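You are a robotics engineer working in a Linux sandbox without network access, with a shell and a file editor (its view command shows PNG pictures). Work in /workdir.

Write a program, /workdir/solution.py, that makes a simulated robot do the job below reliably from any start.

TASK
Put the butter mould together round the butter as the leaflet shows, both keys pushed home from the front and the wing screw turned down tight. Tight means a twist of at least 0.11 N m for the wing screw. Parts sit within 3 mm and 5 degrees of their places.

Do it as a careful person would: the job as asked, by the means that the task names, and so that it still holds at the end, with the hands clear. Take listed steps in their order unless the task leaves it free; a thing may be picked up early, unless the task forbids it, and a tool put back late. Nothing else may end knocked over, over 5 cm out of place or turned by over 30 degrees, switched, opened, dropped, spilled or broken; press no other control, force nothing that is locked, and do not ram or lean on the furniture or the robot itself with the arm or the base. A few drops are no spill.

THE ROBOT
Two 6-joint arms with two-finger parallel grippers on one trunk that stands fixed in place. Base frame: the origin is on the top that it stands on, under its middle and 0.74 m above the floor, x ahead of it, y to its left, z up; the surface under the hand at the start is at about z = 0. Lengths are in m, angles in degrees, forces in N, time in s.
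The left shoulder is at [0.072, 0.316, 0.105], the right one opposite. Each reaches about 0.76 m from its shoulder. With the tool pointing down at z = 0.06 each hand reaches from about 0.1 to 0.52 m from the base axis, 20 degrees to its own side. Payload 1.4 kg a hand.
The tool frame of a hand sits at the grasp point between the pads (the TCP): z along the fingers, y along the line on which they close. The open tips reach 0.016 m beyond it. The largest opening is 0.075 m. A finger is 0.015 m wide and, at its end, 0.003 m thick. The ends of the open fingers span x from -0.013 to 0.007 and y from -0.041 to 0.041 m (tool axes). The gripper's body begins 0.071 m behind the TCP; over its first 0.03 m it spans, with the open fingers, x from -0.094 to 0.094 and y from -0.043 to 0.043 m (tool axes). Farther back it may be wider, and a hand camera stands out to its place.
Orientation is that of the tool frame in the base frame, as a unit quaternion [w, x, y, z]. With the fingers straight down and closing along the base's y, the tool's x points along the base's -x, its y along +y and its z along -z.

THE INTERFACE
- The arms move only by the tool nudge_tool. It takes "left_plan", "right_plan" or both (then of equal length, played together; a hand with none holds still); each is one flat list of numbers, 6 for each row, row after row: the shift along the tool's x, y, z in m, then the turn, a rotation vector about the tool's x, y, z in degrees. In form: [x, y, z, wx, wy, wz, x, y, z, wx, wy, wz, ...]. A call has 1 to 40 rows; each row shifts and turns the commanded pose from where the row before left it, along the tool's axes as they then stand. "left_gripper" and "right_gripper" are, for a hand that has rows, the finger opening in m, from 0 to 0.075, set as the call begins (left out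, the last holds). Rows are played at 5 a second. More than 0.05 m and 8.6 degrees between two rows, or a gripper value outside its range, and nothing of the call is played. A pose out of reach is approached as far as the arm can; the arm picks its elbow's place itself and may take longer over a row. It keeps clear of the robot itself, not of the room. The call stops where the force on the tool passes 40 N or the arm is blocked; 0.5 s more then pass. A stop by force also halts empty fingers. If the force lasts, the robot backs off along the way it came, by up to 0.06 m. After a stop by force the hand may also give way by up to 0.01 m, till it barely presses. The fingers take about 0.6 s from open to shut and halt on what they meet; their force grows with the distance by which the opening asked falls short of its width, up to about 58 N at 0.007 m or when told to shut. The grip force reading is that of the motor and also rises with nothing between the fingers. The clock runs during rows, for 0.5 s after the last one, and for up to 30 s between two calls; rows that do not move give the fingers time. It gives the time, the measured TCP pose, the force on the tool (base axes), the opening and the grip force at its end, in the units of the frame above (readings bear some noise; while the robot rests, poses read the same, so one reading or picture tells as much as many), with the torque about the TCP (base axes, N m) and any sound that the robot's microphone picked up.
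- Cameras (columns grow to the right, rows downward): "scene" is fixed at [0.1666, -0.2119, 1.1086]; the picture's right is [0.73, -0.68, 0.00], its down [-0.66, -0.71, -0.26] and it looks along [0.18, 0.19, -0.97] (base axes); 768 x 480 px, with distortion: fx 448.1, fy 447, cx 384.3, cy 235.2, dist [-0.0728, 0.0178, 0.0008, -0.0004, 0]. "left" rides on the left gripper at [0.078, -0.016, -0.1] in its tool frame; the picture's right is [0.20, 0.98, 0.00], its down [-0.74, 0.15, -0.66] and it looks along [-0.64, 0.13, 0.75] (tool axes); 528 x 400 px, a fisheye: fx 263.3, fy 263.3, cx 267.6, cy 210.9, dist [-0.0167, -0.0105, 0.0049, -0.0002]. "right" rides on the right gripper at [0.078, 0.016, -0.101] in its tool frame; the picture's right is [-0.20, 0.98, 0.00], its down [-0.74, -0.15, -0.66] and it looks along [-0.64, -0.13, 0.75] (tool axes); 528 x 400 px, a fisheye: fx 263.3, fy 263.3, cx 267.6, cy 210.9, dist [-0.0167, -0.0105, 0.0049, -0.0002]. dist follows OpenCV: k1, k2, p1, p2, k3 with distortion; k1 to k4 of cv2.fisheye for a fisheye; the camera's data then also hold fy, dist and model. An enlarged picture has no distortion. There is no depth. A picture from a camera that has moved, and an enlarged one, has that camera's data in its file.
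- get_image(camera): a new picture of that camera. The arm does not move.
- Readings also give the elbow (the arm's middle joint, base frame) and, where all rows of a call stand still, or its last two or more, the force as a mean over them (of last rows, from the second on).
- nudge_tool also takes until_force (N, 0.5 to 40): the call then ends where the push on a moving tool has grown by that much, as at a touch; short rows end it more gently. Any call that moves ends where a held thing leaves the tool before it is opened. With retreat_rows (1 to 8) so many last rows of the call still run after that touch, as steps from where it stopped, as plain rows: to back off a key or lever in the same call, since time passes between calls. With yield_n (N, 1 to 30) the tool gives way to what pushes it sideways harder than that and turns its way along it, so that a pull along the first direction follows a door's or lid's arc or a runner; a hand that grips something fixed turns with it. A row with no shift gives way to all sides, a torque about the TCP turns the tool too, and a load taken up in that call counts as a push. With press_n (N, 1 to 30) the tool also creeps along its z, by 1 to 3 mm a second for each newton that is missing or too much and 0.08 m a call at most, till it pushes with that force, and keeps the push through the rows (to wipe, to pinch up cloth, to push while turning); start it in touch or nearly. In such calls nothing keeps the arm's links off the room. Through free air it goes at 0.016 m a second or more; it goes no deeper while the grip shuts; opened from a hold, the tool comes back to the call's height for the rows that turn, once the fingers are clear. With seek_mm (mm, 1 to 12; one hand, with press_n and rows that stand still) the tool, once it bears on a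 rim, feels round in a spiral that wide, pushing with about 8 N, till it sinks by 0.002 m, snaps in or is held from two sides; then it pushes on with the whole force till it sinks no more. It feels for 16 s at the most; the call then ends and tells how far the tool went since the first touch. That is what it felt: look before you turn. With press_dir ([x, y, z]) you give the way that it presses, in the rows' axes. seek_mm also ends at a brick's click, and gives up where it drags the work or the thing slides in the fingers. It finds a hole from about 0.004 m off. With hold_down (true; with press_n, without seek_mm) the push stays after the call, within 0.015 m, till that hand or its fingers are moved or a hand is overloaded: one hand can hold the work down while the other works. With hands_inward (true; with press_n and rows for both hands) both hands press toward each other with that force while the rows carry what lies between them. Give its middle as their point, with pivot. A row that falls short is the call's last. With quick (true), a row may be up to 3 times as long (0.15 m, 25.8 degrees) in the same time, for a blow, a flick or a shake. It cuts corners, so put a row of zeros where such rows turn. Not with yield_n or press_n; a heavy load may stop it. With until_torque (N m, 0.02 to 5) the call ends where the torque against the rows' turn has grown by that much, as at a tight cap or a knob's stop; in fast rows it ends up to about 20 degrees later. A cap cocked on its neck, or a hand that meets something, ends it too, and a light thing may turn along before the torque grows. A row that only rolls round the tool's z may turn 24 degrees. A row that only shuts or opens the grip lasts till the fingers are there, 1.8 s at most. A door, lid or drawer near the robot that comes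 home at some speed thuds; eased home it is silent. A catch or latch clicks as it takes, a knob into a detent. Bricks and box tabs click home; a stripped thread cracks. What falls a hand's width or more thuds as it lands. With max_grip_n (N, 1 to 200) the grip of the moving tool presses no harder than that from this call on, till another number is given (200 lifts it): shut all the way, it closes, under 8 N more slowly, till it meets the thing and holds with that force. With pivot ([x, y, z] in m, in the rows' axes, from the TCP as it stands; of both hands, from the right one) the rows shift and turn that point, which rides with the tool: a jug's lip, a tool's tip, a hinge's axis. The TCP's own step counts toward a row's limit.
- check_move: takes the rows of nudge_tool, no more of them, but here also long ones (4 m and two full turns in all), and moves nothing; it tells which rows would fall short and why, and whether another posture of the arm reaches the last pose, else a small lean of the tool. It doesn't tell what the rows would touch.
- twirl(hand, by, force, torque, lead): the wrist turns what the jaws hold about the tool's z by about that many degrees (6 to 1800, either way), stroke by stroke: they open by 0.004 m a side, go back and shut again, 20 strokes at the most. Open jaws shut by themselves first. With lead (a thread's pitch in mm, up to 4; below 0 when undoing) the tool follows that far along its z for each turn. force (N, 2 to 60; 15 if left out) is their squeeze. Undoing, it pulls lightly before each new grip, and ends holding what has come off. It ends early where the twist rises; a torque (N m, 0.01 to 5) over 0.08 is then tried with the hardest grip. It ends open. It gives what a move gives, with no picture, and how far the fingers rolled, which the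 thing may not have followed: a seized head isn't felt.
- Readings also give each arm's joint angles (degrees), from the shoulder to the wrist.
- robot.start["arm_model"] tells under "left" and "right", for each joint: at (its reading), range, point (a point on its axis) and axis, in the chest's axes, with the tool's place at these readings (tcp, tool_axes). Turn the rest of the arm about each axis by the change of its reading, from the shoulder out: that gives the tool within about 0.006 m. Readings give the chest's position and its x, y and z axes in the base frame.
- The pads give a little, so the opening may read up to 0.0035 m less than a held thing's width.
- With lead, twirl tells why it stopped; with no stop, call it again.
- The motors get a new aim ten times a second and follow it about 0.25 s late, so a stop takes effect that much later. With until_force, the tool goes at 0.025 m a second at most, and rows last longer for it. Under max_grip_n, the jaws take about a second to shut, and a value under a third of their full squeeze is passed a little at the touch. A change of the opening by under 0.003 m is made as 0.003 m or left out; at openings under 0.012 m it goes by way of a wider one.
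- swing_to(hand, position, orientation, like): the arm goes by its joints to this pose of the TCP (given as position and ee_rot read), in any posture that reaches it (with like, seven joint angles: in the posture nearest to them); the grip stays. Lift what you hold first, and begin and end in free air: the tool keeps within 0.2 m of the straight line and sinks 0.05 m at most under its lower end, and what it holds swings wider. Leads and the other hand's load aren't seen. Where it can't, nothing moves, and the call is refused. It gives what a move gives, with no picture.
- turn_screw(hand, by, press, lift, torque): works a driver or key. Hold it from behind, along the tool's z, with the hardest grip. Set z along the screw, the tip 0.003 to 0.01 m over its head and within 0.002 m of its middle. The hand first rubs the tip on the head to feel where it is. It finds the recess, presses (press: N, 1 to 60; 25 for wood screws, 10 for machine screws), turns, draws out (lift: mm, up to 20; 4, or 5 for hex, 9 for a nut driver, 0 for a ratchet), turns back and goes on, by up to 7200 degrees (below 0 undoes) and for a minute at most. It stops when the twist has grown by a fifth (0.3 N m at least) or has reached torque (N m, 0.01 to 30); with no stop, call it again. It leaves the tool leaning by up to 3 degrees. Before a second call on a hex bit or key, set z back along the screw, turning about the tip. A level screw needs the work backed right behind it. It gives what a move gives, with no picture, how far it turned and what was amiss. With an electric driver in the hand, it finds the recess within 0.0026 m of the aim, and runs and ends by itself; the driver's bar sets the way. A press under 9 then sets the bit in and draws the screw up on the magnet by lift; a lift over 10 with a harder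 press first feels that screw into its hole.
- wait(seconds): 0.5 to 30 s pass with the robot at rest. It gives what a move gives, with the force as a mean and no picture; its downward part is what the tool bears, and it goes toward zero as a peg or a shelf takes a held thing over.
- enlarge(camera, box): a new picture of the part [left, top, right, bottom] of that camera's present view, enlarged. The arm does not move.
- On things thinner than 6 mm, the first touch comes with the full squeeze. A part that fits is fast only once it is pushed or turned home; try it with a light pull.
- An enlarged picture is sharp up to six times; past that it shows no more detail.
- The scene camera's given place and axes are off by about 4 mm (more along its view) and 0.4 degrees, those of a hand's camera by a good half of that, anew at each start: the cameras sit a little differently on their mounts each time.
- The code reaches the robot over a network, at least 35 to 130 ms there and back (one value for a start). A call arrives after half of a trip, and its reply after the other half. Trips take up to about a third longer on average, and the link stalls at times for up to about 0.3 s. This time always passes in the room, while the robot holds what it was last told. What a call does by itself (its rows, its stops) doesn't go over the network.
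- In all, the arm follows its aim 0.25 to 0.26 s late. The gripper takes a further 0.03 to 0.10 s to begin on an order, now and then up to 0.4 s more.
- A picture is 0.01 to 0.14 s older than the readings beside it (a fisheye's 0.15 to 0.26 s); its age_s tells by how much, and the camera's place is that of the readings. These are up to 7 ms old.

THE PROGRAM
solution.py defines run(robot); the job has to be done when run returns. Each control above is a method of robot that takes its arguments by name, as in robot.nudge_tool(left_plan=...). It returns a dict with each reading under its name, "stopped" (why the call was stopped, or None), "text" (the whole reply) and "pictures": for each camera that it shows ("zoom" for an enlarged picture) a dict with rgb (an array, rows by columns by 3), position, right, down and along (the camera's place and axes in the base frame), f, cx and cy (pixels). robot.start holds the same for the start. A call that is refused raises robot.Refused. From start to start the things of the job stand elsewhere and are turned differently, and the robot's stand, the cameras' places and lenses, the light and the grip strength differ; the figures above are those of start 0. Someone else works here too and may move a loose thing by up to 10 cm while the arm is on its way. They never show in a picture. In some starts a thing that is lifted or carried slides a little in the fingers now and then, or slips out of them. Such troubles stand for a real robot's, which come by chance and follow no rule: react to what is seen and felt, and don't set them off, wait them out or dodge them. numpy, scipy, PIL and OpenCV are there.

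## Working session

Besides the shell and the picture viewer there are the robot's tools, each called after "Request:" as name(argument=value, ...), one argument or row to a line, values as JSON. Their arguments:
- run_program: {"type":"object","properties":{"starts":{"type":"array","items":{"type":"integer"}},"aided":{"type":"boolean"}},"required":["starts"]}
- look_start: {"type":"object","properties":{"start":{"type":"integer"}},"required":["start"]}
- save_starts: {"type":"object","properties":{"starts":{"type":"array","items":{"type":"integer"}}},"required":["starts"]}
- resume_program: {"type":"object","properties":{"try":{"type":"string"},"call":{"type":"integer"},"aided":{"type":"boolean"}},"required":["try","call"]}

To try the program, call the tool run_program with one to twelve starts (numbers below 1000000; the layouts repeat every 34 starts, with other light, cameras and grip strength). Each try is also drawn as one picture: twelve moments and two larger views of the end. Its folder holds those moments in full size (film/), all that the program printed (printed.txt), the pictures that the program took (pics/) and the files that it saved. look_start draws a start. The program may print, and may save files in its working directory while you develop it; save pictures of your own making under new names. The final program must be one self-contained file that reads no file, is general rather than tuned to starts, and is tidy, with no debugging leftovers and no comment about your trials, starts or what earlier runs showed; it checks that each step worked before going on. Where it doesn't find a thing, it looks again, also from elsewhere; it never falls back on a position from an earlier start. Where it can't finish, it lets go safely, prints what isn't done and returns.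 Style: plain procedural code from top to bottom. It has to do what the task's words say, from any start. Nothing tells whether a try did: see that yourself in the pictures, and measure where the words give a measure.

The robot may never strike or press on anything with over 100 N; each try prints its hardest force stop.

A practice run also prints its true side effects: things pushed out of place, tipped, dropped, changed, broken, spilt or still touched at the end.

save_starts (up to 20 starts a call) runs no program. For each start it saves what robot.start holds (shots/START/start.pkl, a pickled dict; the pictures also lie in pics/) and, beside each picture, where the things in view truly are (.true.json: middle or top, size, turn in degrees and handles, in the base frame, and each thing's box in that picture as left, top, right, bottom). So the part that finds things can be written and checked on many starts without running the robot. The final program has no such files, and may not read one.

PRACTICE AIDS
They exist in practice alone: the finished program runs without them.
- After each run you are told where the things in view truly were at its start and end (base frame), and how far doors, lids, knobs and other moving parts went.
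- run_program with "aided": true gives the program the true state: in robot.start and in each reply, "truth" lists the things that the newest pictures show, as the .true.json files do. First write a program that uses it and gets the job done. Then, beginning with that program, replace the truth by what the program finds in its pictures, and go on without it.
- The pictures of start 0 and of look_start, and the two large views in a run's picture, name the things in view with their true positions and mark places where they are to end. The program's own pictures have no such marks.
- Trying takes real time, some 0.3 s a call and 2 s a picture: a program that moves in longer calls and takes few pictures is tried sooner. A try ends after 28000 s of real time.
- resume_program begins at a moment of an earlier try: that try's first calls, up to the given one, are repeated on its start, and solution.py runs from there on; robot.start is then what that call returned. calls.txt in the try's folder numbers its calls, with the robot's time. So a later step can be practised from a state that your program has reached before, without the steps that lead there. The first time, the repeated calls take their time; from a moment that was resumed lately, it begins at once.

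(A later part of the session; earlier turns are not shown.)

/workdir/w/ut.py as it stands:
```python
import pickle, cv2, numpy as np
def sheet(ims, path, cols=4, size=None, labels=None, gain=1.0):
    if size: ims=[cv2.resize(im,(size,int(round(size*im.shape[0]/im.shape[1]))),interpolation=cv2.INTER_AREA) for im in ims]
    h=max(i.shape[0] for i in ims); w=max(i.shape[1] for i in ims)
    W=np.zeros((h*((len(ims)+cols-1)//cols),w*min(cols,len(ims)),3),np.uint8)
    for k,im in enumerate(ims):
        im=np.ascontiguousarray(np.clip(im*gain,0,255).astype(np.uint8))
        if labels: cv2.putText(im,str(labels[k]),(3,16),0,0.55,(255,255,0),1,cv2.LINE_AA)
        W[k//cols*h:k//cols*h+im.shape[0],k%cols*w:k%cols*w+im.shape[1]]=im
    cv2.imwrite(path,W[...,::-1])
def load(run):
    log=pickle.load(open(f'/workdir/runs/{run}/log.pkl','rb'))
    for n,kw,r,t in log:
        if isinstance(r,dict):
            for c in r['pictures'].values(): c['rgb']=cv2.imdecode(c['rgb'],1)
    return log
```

Request:
run_program(
  starts=[0,1,2,4,5,6,7,8,10,13,17,21],
)

```text
start 0: the program ran to its end; ended at 1016 s after 974 calls; force stops 0; side effects: none; picture: runs/029_start0/film.png
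truly, at the start (base frame, m): mould base middle [0.442, 0.229, 0.078], turned 38.0 degrees; pattern block middle [0.179, 0.032, 0.006], turned 130.0 degrees; block of butter middle [0.463, -0.05, 0.021], turned 118.0 degrees; pressing block middle [0.407, -0.219, 0.017], turned 86.0 degrees; long side middle [0.389, 0.564, 0.037], turned -96.0 degrees; end board middle [0.309, 0.572, 0.033], turned -96.0 degrees; wooden key middle [0.324, -0.008, 0.009], turned -73.0 degrees; long side middle [0.428, 0.559, 0.037], turned -96.0 degrees; end board middle [0.349, 0.568, 0.033], turned -96.0 degrees; wooden key middle [0.219, -0.133, 0.009], turned 38.0 degrees; bridge bar middle [0.205, 0.262, 0.008], turned 66.0 degrees; wing screw middle [0.47, 0.554, 0.032], turned -96.0 degrees; drying block middle [0.39, 0.563, 0.01], turned -96.0 degrees; butter slab middle [0.458, -0.005, 0.003], turned -85.0 degrees; leaflet middle [0.706, -0.109, 0.133], turned -90.0 degrees
truly, at the end (base frame, m): mould base middle [0.365, 0.228, 0.078], turned 57.0 degrees; pressing block middle [0.365, 0.228, 0.093], turned 57.0 degrees; long side middle [0.338, 0.245, 0.056], turned -123.0 degrees; end board middle [0.395, 0.274, 0.06], turned 147.0 degrees; wooden key middle [0.422, 0.311, 0.142], turned 58.0 degrees; long side middle [0.392, 0.211, 0.056], turned -123.0 degrees; end board middle [0.335, 0.182, 0.06], turned 147.0 degrees; wooden key middle [0.312, 0.143, 0.142], turned 57.0 degrees; bridge bar middle [0.365, 0.229, 0.125], turned -123.0 degrees; wing screw middle [0.365, 0.229, 0.138], turned -94.0 degrees; drying block middle [0.39, 0.563, 0.01], turned -96.0 degrees
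calls 975 real s 1745 cpu 57

start 1: the program ran to its end; ended at 614 s after 567 calls; force stops 0; side effects: none; picture: runs/029_start1/film.png
truly, at the start (base frame, m): mould base middle [0.418, 0.166, 0.078], turned -81.0 degrees; pattern block middle [0.217, -0.008, 0.006], turned 123.0 degrees; block of butter middle [0.484, -0.076, 0.021], turned -95.0 degrees; pressing block middle [0.401, -0.253, 0.017], turned 21.0 degrees; long side middle [0.395, 0.463, 0.037], turned -93.0 degrees; end board middle [0.316, 0.467, 0.033], turned -93.0 degrees; wooden key middle [0.275, -0.137, 0.009], turned -126.0 degrees; long side middle [0.435, 0.46, 0.037], turned -93.0 degrees; end board middle [0.355, 0.465, 0.033], turned -93.0 degrees; wooden key middle [0.276, -0.322, 0.009], turned 69.0 degrees; bridge bar middle [0.578, 0.242, 0.008], turned 77.0 degrees; wing screw middle [0.477, 0.458, 0.032], turned -93.0 degrees; drying block middle [0.397, 0.463, 0.01], turned -93.0 degrees; butter slab middle [0.484, -0.076, 0.003], turned -95.0 degrees; leaflet middle [0.67, -0.143, 0.133], turned -90.0 degrees
truly, at the end (base frame, m): mould base middle [0.288, 0.209, 0.078], turned 21.0 degrees; block of butter middle [0.288, 0.208, 0.06], turned 22.0 degrees; pressing block middle [0.289, 0.209, 0.093], turned 21.0 degrees; long side middle [0.276, 0.239, 0.056], turned -159.0 degrees; end board middle [0.339, 0.229, 0.06], turned 111.0 degrees; wooden key middle [0.275, -0.137, 0.009], turned -126.0 degrees; long side middle [0.299, 0.179, 0.056], turned -159.0 degrees; end board middle [0.237, 0.189, 0.06], turned 111.0 degrees; wooden key middle [0.276, -0.322, 0.009], turned 69.0 degrees; bridge bar middle [0.578, 0.242, 0.008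], turned 77.0 degrees; wing screw middle [0.477, 0.458, 0.032], turned -93.0 degrees; drying block middle [0.397, 0.463, 0.01], turned -93.0 degrees
Stopped because no hand can take the bar to a free spot. Not done: bridge bar, first key, second key, wing screw, tightening the wing screw.
calls 568 real s 991 cpu 48

start 2: the program ran to its end; ended at 841 s after 932 calls; force stops 2, the hardest at 40 N; side effects: none; picture: runs/029_start2/film.png
truly, at the start (base frame, m): mould base middle [0.439, 0.104, 0.078], turned -88.0 degrees; pattern block middle [0.189, -0.073, 0.006], turned -22.0 degrees; block of butter middle [0.434, -0.198, 0.021], turned -115.0 degrees; pressing block middle [0.596, 0.067, 0.017], turned 26.0 degrees; long side middle [0.418, 0.413, 0.037], turned -70.0 degrees; end board middle [0.343, 0.385, 0.033], turned -70.0 degrees; wooden key middle [0.287, -0.247, 0.009], turned -102.0 degrees; long side middle [0.455, 0.427, 0.037], turned -70.0 degrees; end board middle [0.38, 0.399, 0.033], turned -70.0 degrees; wooden key middle [0.358, -0.39, 0.009], turned 43.0 degrees; bridge bar middle [0.182, 0.174, 0.008], turned -80.0 degrees; wing screw middle [0.495, 0.441, 0.032], turned -70.0 degrees; drying block middle [0.419, 0.413, 0.01], turned -70.0 degrees; butter slab middle [0.446, -0.156, 0.003], turned -103.0 degrees; leaflet middle [0.661, -0.263, 0.133], turned -82.0 degrees
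truly, at the end (base frame, m): mould base middle [0.247, 0.106, 0.078], turned -34.0 degrees; pattern block middle [0.245, 0.103, 0.043], turned -28.0 degrees; block of butter middle [0.25, 0.104, 0.064], turned -155.0 degrees; pressing block middle [0.596, 0.067, 0.017], turned 26.0 degrees; long side middle [0.418, 0.413, 0.037], turned -70.0 degrees; end board middle [0.343, 0.385, 0.033], turned -70.0 degrees; wooden key middle [0.287, -0.247, 0.009], turned -102.0 degrees; long side middle [0.455, 0.427, 0.037], turned -70.0 degrees; end board middle [0.38, 0.399, 0.033], turned -70.0 degrees; wooden key middle [0.358, -0.39, 0.009], turned 43.0 degrees; bridge bar middle [0.244, -0.374, 0.008], turned 121.0 degrees; wing screw middle [0.495, 0.441, 0.032], turned -70.0 degrees; drying block middle [0.419, 0.413, 0.01], turned -70.0 degrees; butter slab middle [0.446, -0.156, 0.003], turned -103.0 degrees
Stopped because the butter does not go in. Not done: butter, back side, front side, first end board, second end board, pressing block, bridge bar, first key, second key, wing screw, tightening the wing screw.
calls 933 real s 1618 cpu 65

start 4: the program ran to its end; ended at 963 s after 885 calls; force stops 0; side effects: none; picture: runs/029_start4/film.png
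truly, at the start (base frame, m): mould base middle [0.408, 0.111, 0.078], turned -89.0 degrees; pattern block middle [0.409, -0.298, 0.006], turned 123.0 degrees; block of butter middle [0.289, -0.146, 0.021], turned -89.0 degrees; pressing block middle [0.567, 0.2, 0.017], turned -175.0 degrees; long side middle [0.43, 0.405, 0.037], turned -116.0 degrees; end board middle [0.358, 0.44, 0.033], turned -116.0 degrees; wooden key middle [0.264, -0.263, 0.009], turned -66.0 degrees; long side middle [0.465, 0.387, 0.037], turned -116.0 degrees; end board middle [0.394, 0.422, 0.033], turned -116.0 degrees; wooden key middle [0.383, -0.414, 0.009], turned -148.0 degrees; bridge bar middle [0.19, 0.061, 0.008], turned -44.0 degrees; wing screw middle [0.503, 0.368, 0.032], turned -116.0 degrees; drying block middle [0.431, 0.404, 0.01], turned -116.0 degrees; butter slab middle [0.289, -0.146, 0.003], turned -89.0 degrees; leaflet middle [0.644, -0.295, 0.133], turned -79.0 degrees
truly, at the end (base frame, m): mould base middle [0.314, 0.137, 0.078], turned -47.0 degrees; pressing block middle [0.313, 0.137, 0.093], turned 133.0 degrees; long side middle [0.338, 0.159, 0.056], turned 133.0 degrees; end board middle [0.352, 0.097, 0.06], turned 43.0 degrees; wooden key middle [0.245, 0.21, 0.142], turned -47.0 degrees; long side middle [0.291, 0.115, 0.056], turned 133.0 degrees; end board middle [0.277, 0.177, 0.06], turned 43.0 degrees; wooden key middle [0.381, 0.063, 0.142], turned -47.0 degrees; bridge bar middle [0.314, 0.137, 0.125], turned -47.0 degrees; wing screw middle [0.314, 0.137, 0.138], turned -107.0 degrees; drying block middle [0.431, 0.404, 0.01], turned -116.0 degrees; butter slab middle [0.289, -0.146, 0.003], turned -89.0 degrees; leaflet middle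 [0.644, -0.295, 0.133], turned -79.0 degrees
calls 886 real s 1670 cpu 46

start 5: the program ran to its end; ended at 1067 s after 940 calls; force stops 0; side effects: none; picture: runs/029_start5/film.png
truly, at the start (base frame, m): mould base middle [0.406, 0.105, 0.078], turned -103.0 degrees; pattern block middle [0.224, -0.123, 0.006], turned 151.0 degrees; block of butter middle [0.356, -0.157, 0.021], turned 72.0 degrees; pressing block middle [0.482, -0.185, 0.017], turned -122.0 degrees; long side middle [0.314, 0.375, 0.037], turned -76.0 degrees; end board middle [0.237, 0.355, 0.033], turned -76.0 degrees; wooden key middle [0.207, -0.224, 0.009], turned -75.0 degrees; long side middle [0.353, 0.385, 0.037], turned -76.0 degrees; end board middle [0.276, 0.365, 0.033], turned -76.0 degrees; wooden key middle [0.294, -0.278, 0.009], turned 13.0 degrees; bridge bar middle [0.196, 0.12, 0.008], turned -114.0 degrees; wing screw middle [0.572, 0.3, 0.027], turned -91.0 degrees; drying block middle [0.316, 0.375, 0.01], turned -76.0 degrees; butter slab middle [0.34, -0.145, 0.003], turned -89.0 degrees; leaflet middle [0.668, -0.204, 0.133], turned -87.0 degrees
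truly, at the end (base frame, m): mould base middle [0.238, 0.069, 0.078], turned -172.0 degrees; pressing block middle [0.239, 0.068, 0.093], turned -172.0 degrees; end board middle [0.183, 0.06, 0.06], turned 98.0 degrees; wooden key middle [0.337, 0.083, 0.142], turned -172.0 degrees; long side middle [0.234, 0.1, 0.056], turned -172.0 degrees; end board middle [0.293, 0.076, 0.06], turned 98.0 degrees; wooden key middle [0.138, 0.056, 0.142], turned -171.0 degrees; bridge bar middle [0.238, 0.069, 0.125], turned -172.0 degrees; wing screw middle [0.238, 0.069, 0.139], turned -168.0 degrees; drying block middle [0.315, 0.375, 0.01], turned -76.0 degrees; butter slab middle [0.34, -0.145, 0.003], turned -89.0 degrees
calls 941 real s 1767 cpu 46

start 6: the program ran to its end; ended at 1068 s after 985 calls; force stops 0; side effects: none; picture: runs/029_start6/film.png
truly, at the start (base frame, m): mould base middle [0.423, 0.238, 0.078], turned 91.0 degrees; pattern block middle [0.149, 0.122, 0.006], turned 91.0 degrees; block of butter middle [0.33, 0.02, 0.021], turned -95.0 degrees; pressing block middle [0.429, -0.121, 0.017], turned 167.0 degrees; long side middle [0.388, 0.552, 0.037], turned -69.0 degrees; end board middle [0.313, 0.523, 0.033], turned -69.0 degrees; wooden key middle [0.187, -0.004, 0.009], turned 162.0 degrees; long side middle [0.425, 0.566, 0.037], turned -69.0 degrees; end board middle [0.35, 0.537, 0.033], turned -69.0 degrees; wooden key middle [0.221, -0.161, 0.009], turned -154.0 degrees; bridge bar middle [0.238, 0.247, 0.008], turned -97.0 degrees; wing screw middle [0.464, 0.58, 0.032], turned -69.0 degrees; drying block middle [0.389, 0.552, 0.01], turned -69.0 degrees; leaflet middle [0.631, -0.056, 0.133],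 turned -92.0 degrees; butter slab middle [0.33, 0.02, 0.003], turned -95.0 degrees
truly, at the end (base frame, m): mould base middle [0.362, 0.264, 0.078], turned 96.0 degrees; pressing block middle [0.362, 0.264, 0.093], turned -84.0 degrees; long side middle [0.33, 0.26, 0.056], turned -84.0 degrees; end board middle [0.356, 0.319, 0.06], turned -174.0 degrees; wooden key middle [0.374, 0.165, 0.142], turned 97.0 degrees; end board middle [0.368, 0.209, 0.06], turned -174.0 degrees; wooden key middle [0.355, 0.364, 0.142], turned 96.0 degrees; bridge bar middle [0.361, 0.265, 0.125], turned -84.0 degrees; wing screw middle [0.361, 0.265, 0.138], turned -84.0 degrees; drying block middle [0.389, 0.552, 0.01], turned -69.0 degrees; butter slab middle [0.33, 0.02, 0.003], turned -95.0 degrees
calls 986 real s 1791 cpu 58

start 7: the program ran to its end; ended at 810 s after 728 calls; force stops 0; side effects: none; picture: runs/029_start7/film.png
truly, at the start (base frame, m): mould base middle [0.388, 0.151, 0.078], turned 90.0 degrees; pattern block middle [0.389, -0.073, 0.006], turned -134.0 degrees; block of butter middle [0.482, -0.06, 0.021], turned -97.0 degrees; pressing block middle [0.452, -0.23, 0.017], turned 105.0 degrees; long side middle [0.45, 0.434, 0.037], turned -92.0 degrees; end board middle [0.37, 0.437, 0.033], turned -92.0 degrees; wooden key middle [0.281, -0.076, 0.009], turned -84.0 degrees; long side middle [0.49, 0.432, 0.037], turned -92.0 degrees; end board middle [0.41, 0.435, 0.033], turned -92.0 degrees; wooden key middle [0.392, -0.367, 0.009], turned 130.0 degrees; bridge bar middle [0.176, 0.122, 0.008], turned -109.0 degrees; wing screw middle [0.532, 0.431, 0.032], turned -92.0 degrees; drying block middle [0.451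, 0.434, 0.01], turned -92.0 degrees; butter slab middle [0.482, -0.06, 0.003], turned -97.0 degrees; leaflet middle [0.681, -0.088, 0.133], turned -97.0 degrees
truly, at the end (base frame, m): mould base middle [0.181, 0.008, 0.078], turned 82.0 degrees; pressing block middle [0.182, 0.008, 0.093], turned -99.0 degrees; long side middle [0.149, 0.013, 0.056], turned 81.0 degrees; end board middle [0.189, 0.063, 0.06], turned 171.0 degrees; wooden key middle [0.281, -0.076, 0.009], turned -84.0 degrees; end board middle [0.173, -0.047, 0.06], turned 171.0 degrees; wooden key middle [0.392, -0.367, 0.009], turned 130.0 degrees; bridge bar middle [0.18, 0.008, 0.125], turned 82.0 degrees; wing screw middle [0.532, 0.43, 0.032], turned -92.0 degrees; drying block middle [0.451, 0.434, 0.01], turned -92.0 degrees
Stopped because no hand can take the key to a free spot. Not done: first key, second key, wing screw, tightening the wing screw.
calls 729 real s 1216 cpu 61

start 8: the program ran to its end; ended at 481 s after 413 calls; force stops 0; side effects: mould butter is still touched; picture: runs/029_start8/film.png
truly, at the start (base frame, m): mould base middle [0.42, 0.253, 0.078], turned -99.0 degrees; pattern block middle [0.524, -0.011, 0.006], turned -115.0 degrees; block of butter middle [0.393, -0.004, 0.021], turned -68.0 degrees; pressing block middle [0.623, 0.211, 0.017], turned 6.0 degrees; long side middle [0.391, 0.543, 0.037], turned -120.0 degrees; end board middle [0.322, 0.583, 0.033], turned -120.0 degrees; wooden key middle [0.367, -0.18, 0.009], turned 161.0 degrees; long side middle [0.426, 0.523, 0.037], turned -120.0 degrees; end board middle [0.357, 0.563, 0.033], turned -120.0 degrees; wooden key middle [0.362, -0.25, 0.009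], turned -172.0 degrees; bridge bar middle [0.256, 0.266, 0.008], turned -81.0 degrees; wing screw middle [0.463, 0.502, 0.032], turned -120.0 degrees; drying block middle [0.393, 0.542, 0.01], turned -120.0 degrees; butter slab middle [0.393, -0.004, 0.003], turned -68.0 degrees; leaflet middle [0.717, -0.087, 0.133], turned -91.0 degrees
truly, at the end (base frame, m): mould base middle [0.319, 0.229, 0.078], turned -66.0 degrees; pattern block middle [0.314, 0.235, 0.045], turned -65.0 degrees; block of butter middle [0.234, 0.382, 0.237], turned -153.0 degrees; pressing block middle [0.623, 0.211, 0.017], turned 6.0 degrees; long side middle [0.391, 0.543, 0.037], turned -120.0 degrees; end board middle [0.322, 0.583, 0.033], turned -120.0 degrees; wooden key middle [0.367, -0.18, 0.009], turned 161.0 degrees; long side middle [0.426, 0.523, 0.037], turned -120.0 degrees; end board middle [0.357, 0.563, 0.033], turned -120.0 degrees; wooden key middle [0.362, -0.25, 0.009], turned -172.0 degrees; bridge bar middle [0.185, 0.0, 0.008], turned -89.0 degrees; wing screw middle [0.463, 0.502, 0.032], turned -120.0 degrees; drying block middle [0.393, 0.542, 0.01], turned -120.0 degrees
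Stopped because the left arm stopped: left hand out of reach, approached as far as the arm can. Not done: butter, back side, front side, first end board, second end board, pressing block, bridge bar, first key, second key, wing screw, tightening the wing screw.
While withdrawing: the left arm stopped: left hand out of reach, approached as far as the arm can
calls 414 real s 813 cpu 53

start 10: the program ran to its end; ended at 429 s after 430 calls; force stops 0; side effects: mould butter is still touched; picture: runs/029_start10/film.png
truly, at the start (base frame, m): mould base middle [0.239, 0.051, 0.078], turned 71.0 degrees; pattern block middle [0.268, -0.186, 0.006], turned 158.0 degrees; block of butter middle [0.423, -0.122, 0.021], turned -86.0 degrees; pressing block middle [0.41, -0.328, 0.017], turned 92.0 degrees; long side middle [0.371, 0.363, 0.037], turned -109.0 degrees; end board middle [0.296, 0.39, 0.033], turned -109.0 degrees; wooden key middle [0.144, -0.233, 0.009], turned 9.0 degrees; long side middle [0.409, 0.35, 0.037], turned -109.0 degrees; end board middle [0.333, 0.377, 0.033], turned -109.0 degrees; wooden key middle [0.209, -0.361, 0.009], turned 150.0 degrees; bridge bar middle [0.522, 0.051, 0.008], turned 95.0 degrees; wing screw middle [0.393, 0.168, 0.013], turned -19.0 degrees; drying block middle [0.372, 0.363, 0.01], turned -109.0 degrees; butter slab middle [0.423, -0.122, 0.003], turned -86.0 degrees; leaflet middle [0.703, -0.256, 0.133], turned -93.0 degrees
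truly, at the end (base frame, m): mould base middle [0.228, 0.064, 0.078], turned 129.0 degrees; pattern block middle [0.231, 0.073, 0.044], turned 132.0 degrees; block of butter middle [0.209, -0.383, 0.266], turned 153.0 degrees; pressing block middle [0.41, -0.328, 0.017], turned 92.0 degrees; long side middle [0.371, 0.363, 0.037], turned -109.0 degrees; end board middle [0.296, 0.39, 0.033], turned -109.0 degrees; wooden key middle [0.144, -0.233, 0.009], turned 9.0 degrees; long side middle [0.409, 0.35, 0.037], turned -109.0 degrees; end board middle [0.333, 0.377, 0.033], turned -109.0 degrees; wooden key middle [0.209, -0.361, 0.009], turned 150.0 degrees; bridge bar middle [0.522, 0.051, 0.008], turned 95.0 degrees; wing screw middle [0.393, 0.168, 0.013], turned -19.0 degrees; drying block middle [0.372, 0.363, 0.01], turned -109.0 degrees; butter slab middle [0.427, -0.122, 0.003], turned -86.0 degrees
Stopped because there is no free spot for the butter. Not done: butter, back side, front side, first end board, second end board, pressing block, bridge bar, first key, second key, wing screw, tightening the wing screw.
While withdrawing: there is no free spot for the butter
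calls 431 real s 828 cpu 37

start 13: the program ran to its end; ended at 569 s after 492 calls; force stops 0; side effects: none; picture: runs/029_start13/film.png
truly, at the start (base frame, m): mould base middle [0.477, 0.284, 0.078], turned -16.0 degrees; pattern block middle [0.395, -0.247, 0.006], turned 14.0 degrees; block of butter middle [0.403, -0.039, 0.021], turned -87.0 degrees; pressing block middle [0.518, -0.003, 0.017], turned 58.0 degrees; long side middle [0.317, 0.517, 0.037], turned -82.0 degrees; end board middle [0.238, 0.505, 0.033], turned -82.0 degrees; wooden key middle [0.283, -0.016, 0.009], turned 145.0 degrees; long side middle [0.357, 0.522, 0.037], turned -82.0 degrees; end board middle [0.278, 0.511, 0.033], turned -82.0 degrees; wooden key middle [0.387, -0.15, 0.009], turned -175.0 degrees; bridge bar middle [0.189, 0.187, 0.008], turned 90.0 degrees; wing screw middle [0.398, 0.528, 0.032], turned -82.0 degrees; drying block middle [0.319, 0.517, 0.01], turned -82.0 degrees; butter slab middle [0.387, -0.017, 0.003], turned -69.0 degrees; leaflet middle [0.708, -0.056, 0.133], turned -93.0 degrees
truly, at the end (base frame, m): mould base middle [0.344, 0.228, 0.078], turned -86.0 degrees; pressing block middle [0.345, 0.228, 0.093], turned 94.0 degrees; long side middle [0.376, 0.231, 0.056], turned 94.0 degrees; end board middle [0.349, 0.174, 0.06], turned -176.0 degrees; wooden key middle [0.283, -0.016, 0.009], turned 145.0 degrees; long side middle [0.313, 0.226, 0.056], turned 94.0 degrees; end board middle [0.34, 0.284, 0.06], turned -176.0 degrees; wooden key middle [0.387, -0.15, 0.009], turned -175.0 degrees; bridge bar middle [0.189, 0.187, 0.008], turned 90.0 degrees; wing screw middle [0.398, 0.528, 0.032],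 turned -82.0 degrees; drying block middle [0.319, 0.517, 0.01], turned -82.0 degrees
Stopped because the left arm stopped: left hand out of reach, approached as far as the arm can. Not done: bridge bar, first key, second key, wing screw, tightening the wing screw.
calls 493 real s 830 cpu 42

start 17: the program ran to its end; ended at 695 s after 435 calls; force stops 0; side effects: none; picture: runs/029_start17/film.png
truly, at the start (base frame, m): mould base middle [0.393, 0.189, 0.078], turned 87.0 degrees; pattern block middle [0.194, 0.049, 0.006], turned -66.0 degrees; block of butter middle [0.397, -0.047, 0.021], turned 44.0 degrees; pressing block middle [0.495, -0.008, 0.017], turned 84.0 degrees; long side middle [0.368, 0.475, 0.037], turned -85.0 degrees; end board middle [0.288, 0.468, 0.033], turned -85.0 degrees; wooden key middle [0.222, -0.07, 0.009], turned -63.0 degrees; long side middle [0.407, 0.478, 0.037], turned -85.0 degrees; end board middle [0.328, 0.471, 0.033], turned -85.0 degrees; wooden key middle [0.286, -0.232, 0.009], turned -121.0 degrees; bridge bar middle [0.171, 0.244, 0.008], turned 92.0 degrees; wing screw middle [0.476, 0.551, 0.027], turned 175.0 degrees; drying block middle [0.369, 0.475, 0.01], turned -85.0 degrees; butter slab middle [0.38, -0.037, 0.003], turned -91.0 degrees; leaflet middle [0.656, -0.001, 0.133], turned -95.0 degrees
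truly, at the end (base frame, m): mould base middle [0.363, 0.21, 0.078], turned 99.0 degrees; pattern block middle [0.363, 0.21, 0.038], turned -81.0 degrees; block of butter middle [0.363, 0.21, 0.06], turned -80.0 degrees; pressing block middle [0.495, -0.008, 0.017], turned 84.0 degrees; long side middle [0.331, 0.205, 0.056], turned 99.0 degrees; end board middle [0.355, 0.264, 0.06], turned -171.0 degrees; wooden key middle [0.222, -0.07, 0.009], turned -63.0 degrees; long side middle [0.394, 0.214, 0.056], turned 99.0 degrees; end board middle [0.327, 0.47, 0.033], turned -85.0 degrees; wooden key middle [0.286, -0.232, 0.009], turned -121.0 degrees; bridge bar middle [0.171, 0.244, 0.008], turned 92.0 degrees; wing screw middle [0.476, 0.551, 0.027], turned 175.0 degrees; drying block middle [0.369, 0.475, 0.01], turned -85.0 degrees; butter slab middle [0.38, -0.037, 0.003], turned -91.0 degrees
Stopped because the end cannot be found. Not done: second end board, pressing block, bridge bar, first key, second key, wing screw, tightening the wing screw.
calls 436 real s 845 cpu 46

start 21: the program ran to its end; ended at 1667 s after 1428 calls; force stops 0; side effects: none; picture: runs/029_start21/film.png
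truly, at the start (base frame, m): mould base middle [0.425, 0.203, 0.078], turned 179.0 degrees; pattern block middle [0.19, 0.315, 0.006], turned -120.0 degrees; block of butter middle [0.405, 0.015, 0.021], turned -90.0 degrees; pressing block middle [0.532, 0.065, 0.017], turned -144.0 degrees; long side middle [0.352, 0.549, 0.037], turned -107.0 degrees; end board middle [0.275, 0.573, 0.033], turned -107.0 degrees; long side middle [0.39, 0.537, 0.037], turned -107.0 degrees; end board middle [0.314, 0.561, 0.033], turned -107.0 degrees; wooden key middle [0.336, -0.151, 0.009], turned 103.0 degrees; bridge bar middle [0.561, 0.374, 0.008], turned 178.0 degrees; wing screw middle [0.43, 0.524, 0.032], turned -107.0 degrees; drying block middle [0.353, 0.548, 0.01], turned -107.0 degrees; butter slab middle [0.405, 0.015, 0.003], turned -90.0 degrees; leaflet middle [0.716, -0.063, 0.133], turned -89.0 degrees
truly, at the end (base frame, m): mould base middle [0.265, 0.158, 0.078], turned -152.0 degrees; pressing block middle [0.266, 0.157, 0.093], turned -152.0 degrees; long side middle [0.28, 0.13, 0.056], turned -152.0 degrees; end board middle [0.217, 0.132, 0.06], turned 118.0 degrees; wooden key middle [0.306, 0.046, 0.009], turned 80.0 degrees; long side middle [0.25, 0.186, 0.056], turned -152.0 degrees; end board middle [0.313, 0.183, 0.06], turned 118.0 degrees; wooden key middle [0.336, -0.151, 0.009], turned 103.0 degrees; bridge bar middle [0.523, 0.381, 0.008], turned -120.0 degrees; wing screw middle [0.43, 0.524, 0.032], turned -107.0 degrees; drying block middle [0.353, 0.548, 0.01], turned -107.0 degrees
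Stopped because the bridge bar does not go in. Not done: bridge bar, first key, second key, wing screw, tightening the wing screw.
calls 1429 real s 2530 cpu 69
```

```bash
cd /workdir
for s in 2 8 10; do echo == $s; awk '/STEP pattern/{f=1} /STEP butter/{c++} f&&c<1' runs/029_start$s/trace.txt | cut -c1-170 | grep -n "" | sed -n '1,200p' | grep -E "pick|insert|feed|off|slip|TROUBLE| at |STEP" | cut -d: -f2- | tail -32; done
```

```text
== 2
  27 STEP pattern block
  27 pick right bar (181.4,174.7,0.0,99.2) grip [ 0.  0. 18.] tilt -16 lean 0
  42   look r | load m0.86/417 slip [ 1.  -0.1  0.2] [-0.  -0.3  0.1]
  45   look r | load m0.87/414 slip [0.9 0.1 0.2] [-0.1 -0.2  0.1]
  76   base at (303.3,139.4,0.0,-35.2)
  95   base at (249.0,109.1,0.0,-35.7)
  95 pick right pattern (185.4,-72.3,0.0,-22.8) grip [-35.   0.  20.] tilt 15 lean 0
 111   look r | load m0.83/289 slip [ 0.  -0.2  0.1] [ 0.   0.1 -0.2]
 111 insert pattern block
 114   look r base m0.76/499 shift [ 7.2 -6.8 -3.6] | load m0.83/287 off [  4.6   9.5 128.3] [ 6.9  1.8 -0.7]
 117   look r base m0.69/695 shift [ 3.6 -3.1 -0.3] | load m0.75/273 off [10.6  1.7 14.7] [0.  0.1 0. ]
 120   look r base m0.76/527 shift [ 1.3  0.8 -2.3] | load m0.73/279 off [ 0.7 -0.2 27.1] [-0.4  0.2 -0. ]
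 124   look r base m0.70/564 shift [ 0.2  0.2 -0.3] | load m0.72/278 off [-0.6  1.9 11.6] [ 0.2 -0.2  0.1]
 127   look r base m0.71/629 shift [ 0.  -0.2  0.8] | load m0.71/279 off [-0.4 -0.5 10.4] [ 0.1  0.  -0.2]
 130   look r base m0.71/633 shift [ 0.4  0.8 -1.1] | load m0.72/279 off [-0.1 -0.5 10.4] [-0.2 -0.1  0.1]
 133   look r base m0.68/582 shift [ 0.1  0.1 -0. ] | load m0.72/279 off [-0.1  1.  12.4] [ 0.3  0.1 -0. ]
 136   look r base m0.71/590 shift [ 0.3  0.  -0.2] | load m0.72/278 off [0.7 1.2 9. ] [-0.1  0.2 -0.1]
 139   look r base m0.70/628 shift [-0.2  0.3 -0.2] | load m0.72/279 off [-0.6 -0.5 10.3] [ 0.1  0.1 -0. ]
 141   feed [0.1 1.2 0.3]
 143   look r base m0.71/606 shift [ 0.5 -0.6  0.4] | load m0.75/280 off [ 1.2 -0.4 -1.1] [-0.2  0.1  0.1]
 148   look r pattern m0.73/307 shift [-0.3 -0.4  1.5] at (1.6,0.3,30.0,-0.1)
== 8
  27 STEP pattern block
  27 pick left bar (254.7,265.7,0.0,98.6) grip [ 0.  0. 18.] tilt 0 lean 0
  40   look l | load m0.92/400 slip [ 0.2 -0.1  0.3] [-0.  -0.  -0.1]
  43   look l | load m0.92/398 slip [ 0.3 -0.1  0.3] [ 0.  -0.1 -0.1]
  51 TROUBLE drag the base is not where it was
  51 STEP recover
  56 STEP pattern block+
  76   base at (308.9,237.8,0.0,-62.2)
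  76 pick right pattern (519.3,-14.5,0.0,-115.8) grip [ 0.  0. 20.] tilt -35 lean 5
  98   look r | load m0.64/292 slip [-0.6  1.6 -0.8] [ 3.4 -0.1 -3.2]
 101   look r | load m0.59/293 slip [-1.1  1.5 -1.1] [ 3.5  0.1 -3.1]
 106 pick left pattern (485.0,100.0,0.0,-120.0) grip [-35.   0.  20.] tilt 15 lean 0
 128   look l | load m0.88/295 slip [ 2.1  0.  -8.1] [-0.1 -5.7  0.2]
 128 insert pattern block
 131   look l base m0.77/597 shift [ 1.9 -3.7 -2.3] | load m0.88/295 off [  8.8  11.7 146.7] [ 18.7 -13.3   0.5]
 134   look l base m0.78/600 shift [ 1.4 -4.  -2.5] | load m0.88/297 off [ 1.5  3.2 24.9] [ 0.9 -0.3  0.7]
 137   look l base m0.77/588 shift [-0.4  0.6 -0.4] | load m0.88/297 off [ 1.  -0.4 28.8] [-0.1  0.1  0.3]
 141   look l base m0.71/711 shift [-0.6  0.5 -0.1] | load m0.88/297 off [-0.2  0.9 10.6] [ 0.1 -0.2 -0.2]
 144   look l base m0.71/675 shift [-0.   0.5 -0.6] | load m0.88/297 off [-0.2 -0.2 11.5] [-0.1 -0.1 -0.1]
 146   feed [ 1.  -0.6 -1.5]
 148   look l base m0.73/559 shift [-0.1  0.8 -0.8] | load m0.89/296 off [-1.7 -1.6 -0.5] [-0.6  0.8  0.2]
 153   look l pattern m0.66/312 shift [3.5 0.3 0.9] at (-3.2,-0.8,31.6,0.5)
== 10
  27 STEP pattern block
  49   base at (226.8,63.7,0.0,130.5)
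  49 pick right pattern (272.3,-181.9,0.0,-21.5) grip [-35.   0.  20.] tilt 15 lean 0
  64   look r | load m0.77/291 slip [  6.5  -0.  -10. ] [ 0.1 -0.  -0.3]
  64 insert pattern block
  67   look r base m0.69/553 shift [ 4.2  1.1 -3.7] | load m0.73/296 off [  1.4   3.2 129.3] [2.3 0.7 0.4]
  70   look r base m0.71/621 shift [ 4.9  0.3 -3.1] | load m0.69/295 off [ 4.2  1.  22.9] [-0.2 -0.9  0.4]
  73   look r base m0.76/542 shift [ 0.  -0.1 -0.1] | load m0.69/295 off [ 0.4 -0.  28.3] [-0.1 -0.3 -0. ]
  77   look r base m0.73/667 shift [0.6 0.2 0.1] | load m0.70/295 off [ 0.1 -1.2  9.2] [-0.1  0.1 -0.1]
  80   look r base m0.70/604 shift [ 0.3 -0.   0. ] | load m0.71/297 off [-0.5  0.9 10.5] [-0.   0.   0.1]
  83   look r base m0.73/606 shift [ 0.2  0.2 -0.6] | load m0.71/295 off [ 1.   1.6 10. ] [-0.  -0.2  0. ]
  86   look r base m0.70/628 shift [0.3 0.1 0.3] | load m0.70/295 off [-0.5  1.  13.8] [ 0.3  0.4 -0.3]
  89   look r base m0.72/604 shift [ 0.4 -0.1 -0.2] | load m0.69/295 off [-0.4 -1.  10.7] [0.1 0.1 0.3]
  92   look r base m0.71/684 shift [0.3 0.3 0. ] | load m0.71/295 off [ 0.8 -0.9  8.9] [-0.4 -0.1 -0.2]
  94   feed [ 0.3 -0.4 -2. ]
  96   look r base m0.73/561 shift [ 1.2 -0.4  0.3] | load m0.72/297 off [0.7 0.2 0.8] [-0.2 -0.1 -0.1]
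 101   look r pattern m0.61/288 shift [-1.6  0.7  1.6] at (-0.5,-1.0,29.1,-180.0)
```

```bash
cd /workdir; cat w/show.py; cat w/env.py; python3 w/show.py 029_start10 b 64 92 101
```

```text
exec(open('/workdir/w/env.py').read())
replay(sys.argv[1]); both=sys.argv[2]=='b'; ims=[]; lab=[]
for c in sys.argv[3:]: x=shown(int(c),both); ims+=x; lab+=[c]*len(x)
sheet(ims,'/workdir/w/a.png',min(len(ims),3 if len(ims) in(3,5,6,9) else 2 if len(ims)<5 else 4),None if len(ims)<7 else 396,lab)
import time,sys,glob
for f in sorted(glob.glob('/workdir/s/[a-x]_*.py'))+['/workdir/w/ut.py','/workdir/w/dv.py']: exec(compile(open(f).read(),f,'exec'))
np.set_printoptions(precision=2, suppress=True, linewidth=200)
def err(t,tr):
    k={'full rack':'rack'}.get(t['kind'],t['kind'])
    c=[u for u in tr if u['kind']==k]
    if not c: return '?'
    at=middle_of(t) if k!='leaflet' else t['pose'][:3,3]
    u=min(c,key=lambda u:norm(at[:2]-u['centre'][:2])); d=norm(at[:2]-u['centre'][:2])*1e3
    a=wrap(yaw_of(t['pose'])-yaw_of(u['pose']))/DEG
    if k not in('key','rack','leaflet','base'): a=(a+90)%180-90
    return ('!!' if d>25 or abs(a)>10 else '')+f"{d:.0f}/{a:.0f}/{t.get('match',0):.2f}/{t.get('colour',0):.1f}"
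class Rep:
    Refused=KeyError
    def __init__(s,log): s.log=log; s.start=log[0][2]
def survey_views(run):
    log=load(run); R=Rep(log); THINGS.clear()
    for a in ARMS.values(): a['offset']=np.zeros(6)
    begin(R); V=[]
    for n,kw,r,t in log[1:]:
        if n=='nudge_tool' and isinstance(r,dict): take_readings(r)
        elif n=='get_image' and kw['camera']!='scene': R.get_image=lambda camera:r; V.append(picture(kw['camera']))
        if len(V)==8: break
    return V
def replay(run):
    global LOG,STATES
    LOG=load(run); STATES,T=pickle.load(open(f'/workdir/runs/{run}/states.pkl','rb')); TABLE.update(T)
def restore(st):
    A,T=copy.deepcopy(st); THINGS[:]=T
    for h in SIDE: ARMS[h].clear(); ARMS[h].update(A[h])
import copy
def state_at(call): return [s for s in STATES if s[0]<=call][-1]
def feed_from(n):
    R=Rep(LOG); ROBOT['robot']=R; R.get_image=lambda camera:copy.deepcopy(LOG[n][2]); R.enlarge=lambda **k:copy.deepcopy(LOG[n+1][2])
def relook(call):
    n,before,k,hand,a,kw,after=state_at(call); restore(before); feed_from(n); subject=THINGS[k] if k is not None else None
    return look(hand,subject,*a,**kw),subject,hand
def shown(call,both=True):
    n,before,k,hand,a,kw,after=state_at(call); restore(after); feed_from(n); v=picture(hand); z=enlarged(v,np.zeros((1,3)))
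    things=([THINGS[k]]+([THINGS[k]['on']] if 'on' in THINGS[k] else []) if k is not None else [])+([ARMS[hand]['load']] if ARMS[hand]['load'] else [])
    return [overlay(w,things,THINGS) for w in ([v,z] if both else [z])]
```

View /workdir/w/a.png

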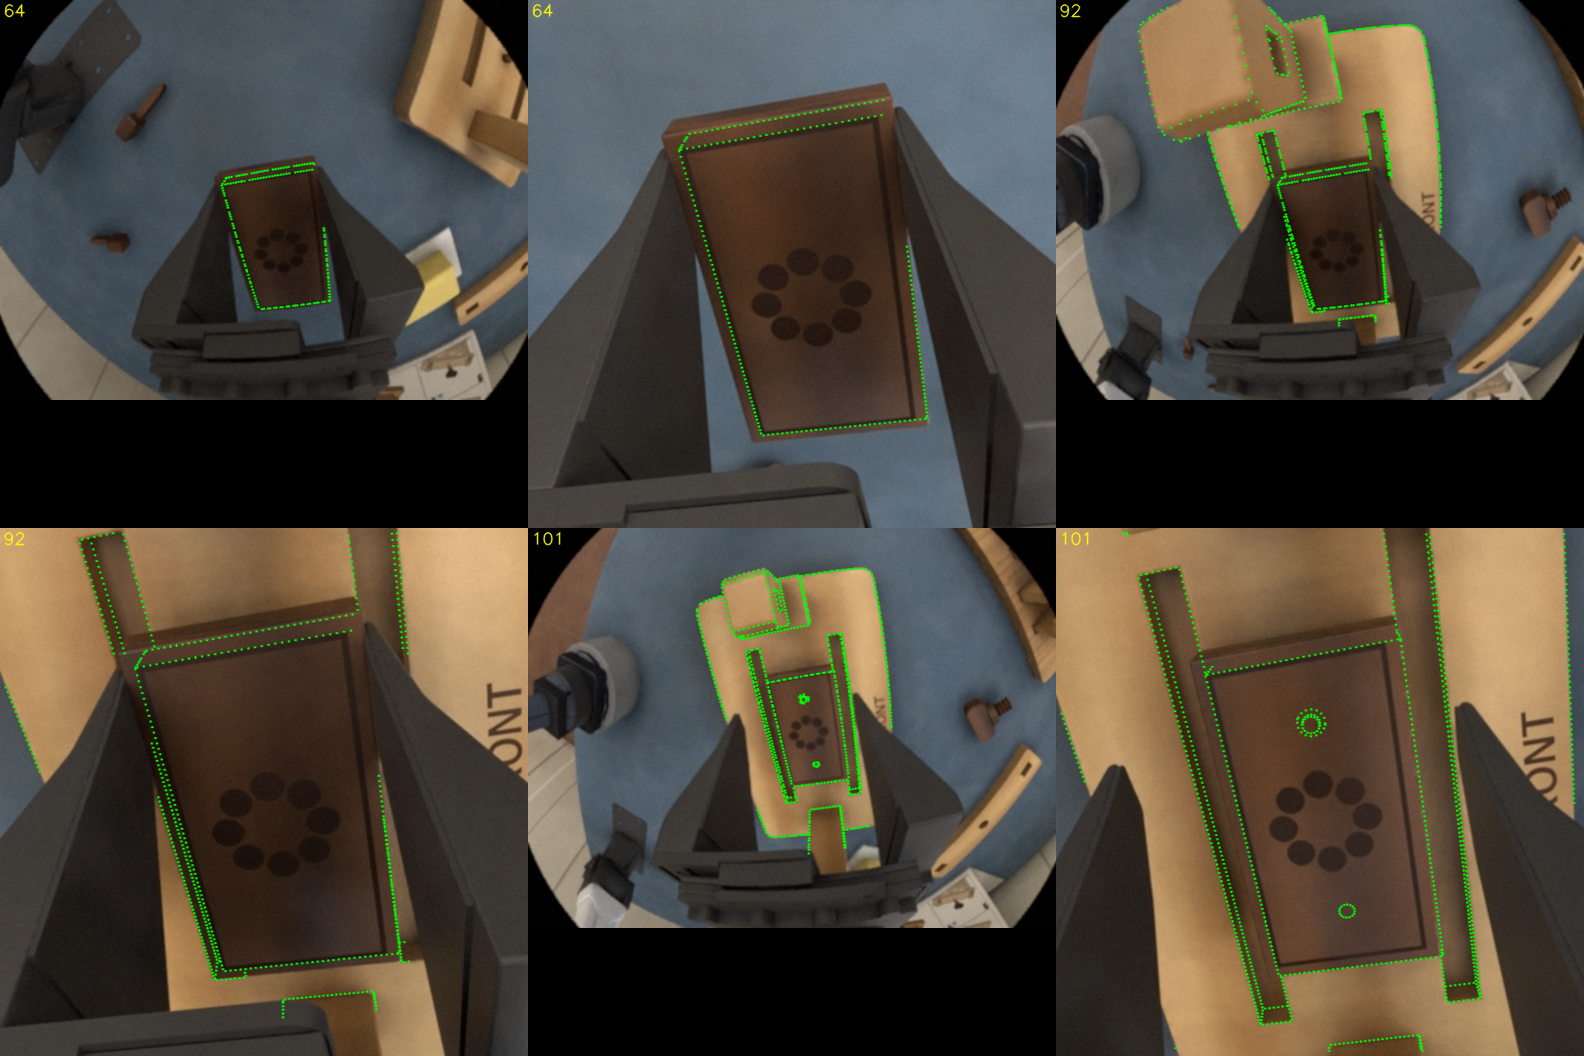

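```bash
cd /workdir; python3 w/show.py 029_start2 b 111 139 148; cat w/ut.py w/dv.py | head -70
```

```text
import pickle, cv2, numpy as np
def sheet(ims, path, cols=4, size=None, labels=None, gain=1.0):
    if size: ims=[cv2.resize(im,(size,int(round(size*im.shape[0]/im.shape[1]))),interpolation=cv2.INTER_AREA) for im in ims]
    h=max(i.shape[0] for i in ims); w=max(i.shape[1] for i in ims)
    W=np.zeros((h*((len(ims)+cols-1)//cols),w*min(cols,len(ims)),3),np.uint8)
    for k,im in enumerate(ims):
        im=np.ascontiguousarray(np.clip(im*gain,0,255).astype(np.uint8))
        if labels: cv2.putText(im,str(labels[k]),(3,16),0,0.55,(255,255,0),1,cv2.LINE_AA)
        W[k//cols*h:k//cols*h+im.shape[0],k%cols*w:k%cols*w+im.shape[1]]=im
    cv2.imwrite(path,W[...,::-1])
def load(run):
    log=pickle.load(open(f'/workdir/runs/{run}/log.pkl','rb'))
    for n,kw,r,t in log:
        if isinstance(r,dict):
            for c in r['pictures'].values(): c['rgb']=cv2.imdecode(c['rgb'],1)
    return log
# dev drawing helpers
def overlay(view, things, scene=None, scale=1, gain=1.2):
    im = cv2.resize(np.clip(view['rgb'] * gain, 0, 255).astype(np.uint8), None, fx=scale, fy=scale, interpolation=cv2.INTER_CUBIC)
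    for t in things:
        o = outline(view, t, things if scene is None else scene, 3)
        for p in (o['uv'] + 0.5) * scale - 0.5:
            cv2.circle(im, (int(p[0] * 16), int(p[1] * 16)), 9, (0, 255, 0), -1, cv2.LINE_AA, 4)
    return im
PAL = np.array([(0, 0, 255), (255, 150, 0), (200, 0, 0), (255, 255, 0), (255, 255, 255), (0, 0, 0)])
def classes(view): return np.uint8(np.tensordot(np.array(list(colours(view).values())), PAL, (0, 0)))
import json
NAMES = {'mould base': 'base', 'pattern block': 'pattern', 'block of butter': 'butter', 'pressing block': 'press', 'long side': 'side', 'end board': 'end', 'wooden key': 'key', 'bridge bar': 'bar', 'wing screw': 'screw', 'drying block': 'rack', 'butter slab': 'slab', 'leaflet': 'leaflet'}
def truth(i):
    T = {}
    for c in ('scene', 'left', 'right'):
        for t in json.load(open(f'/workdir/shots/{i % 34}/pics/000_{c}.true.json'))['things']:
            T[(t['name'], tuple(t['centre']))] = dict(kind=NAMES[t['name']], pose=shift(z=t['foot_top_z'][0]) @ flat(*t['centre'][:2], t['yaw'] * DEG), tilt=t['tilt'], centre=t['centre'])
    return list(T.values())
```

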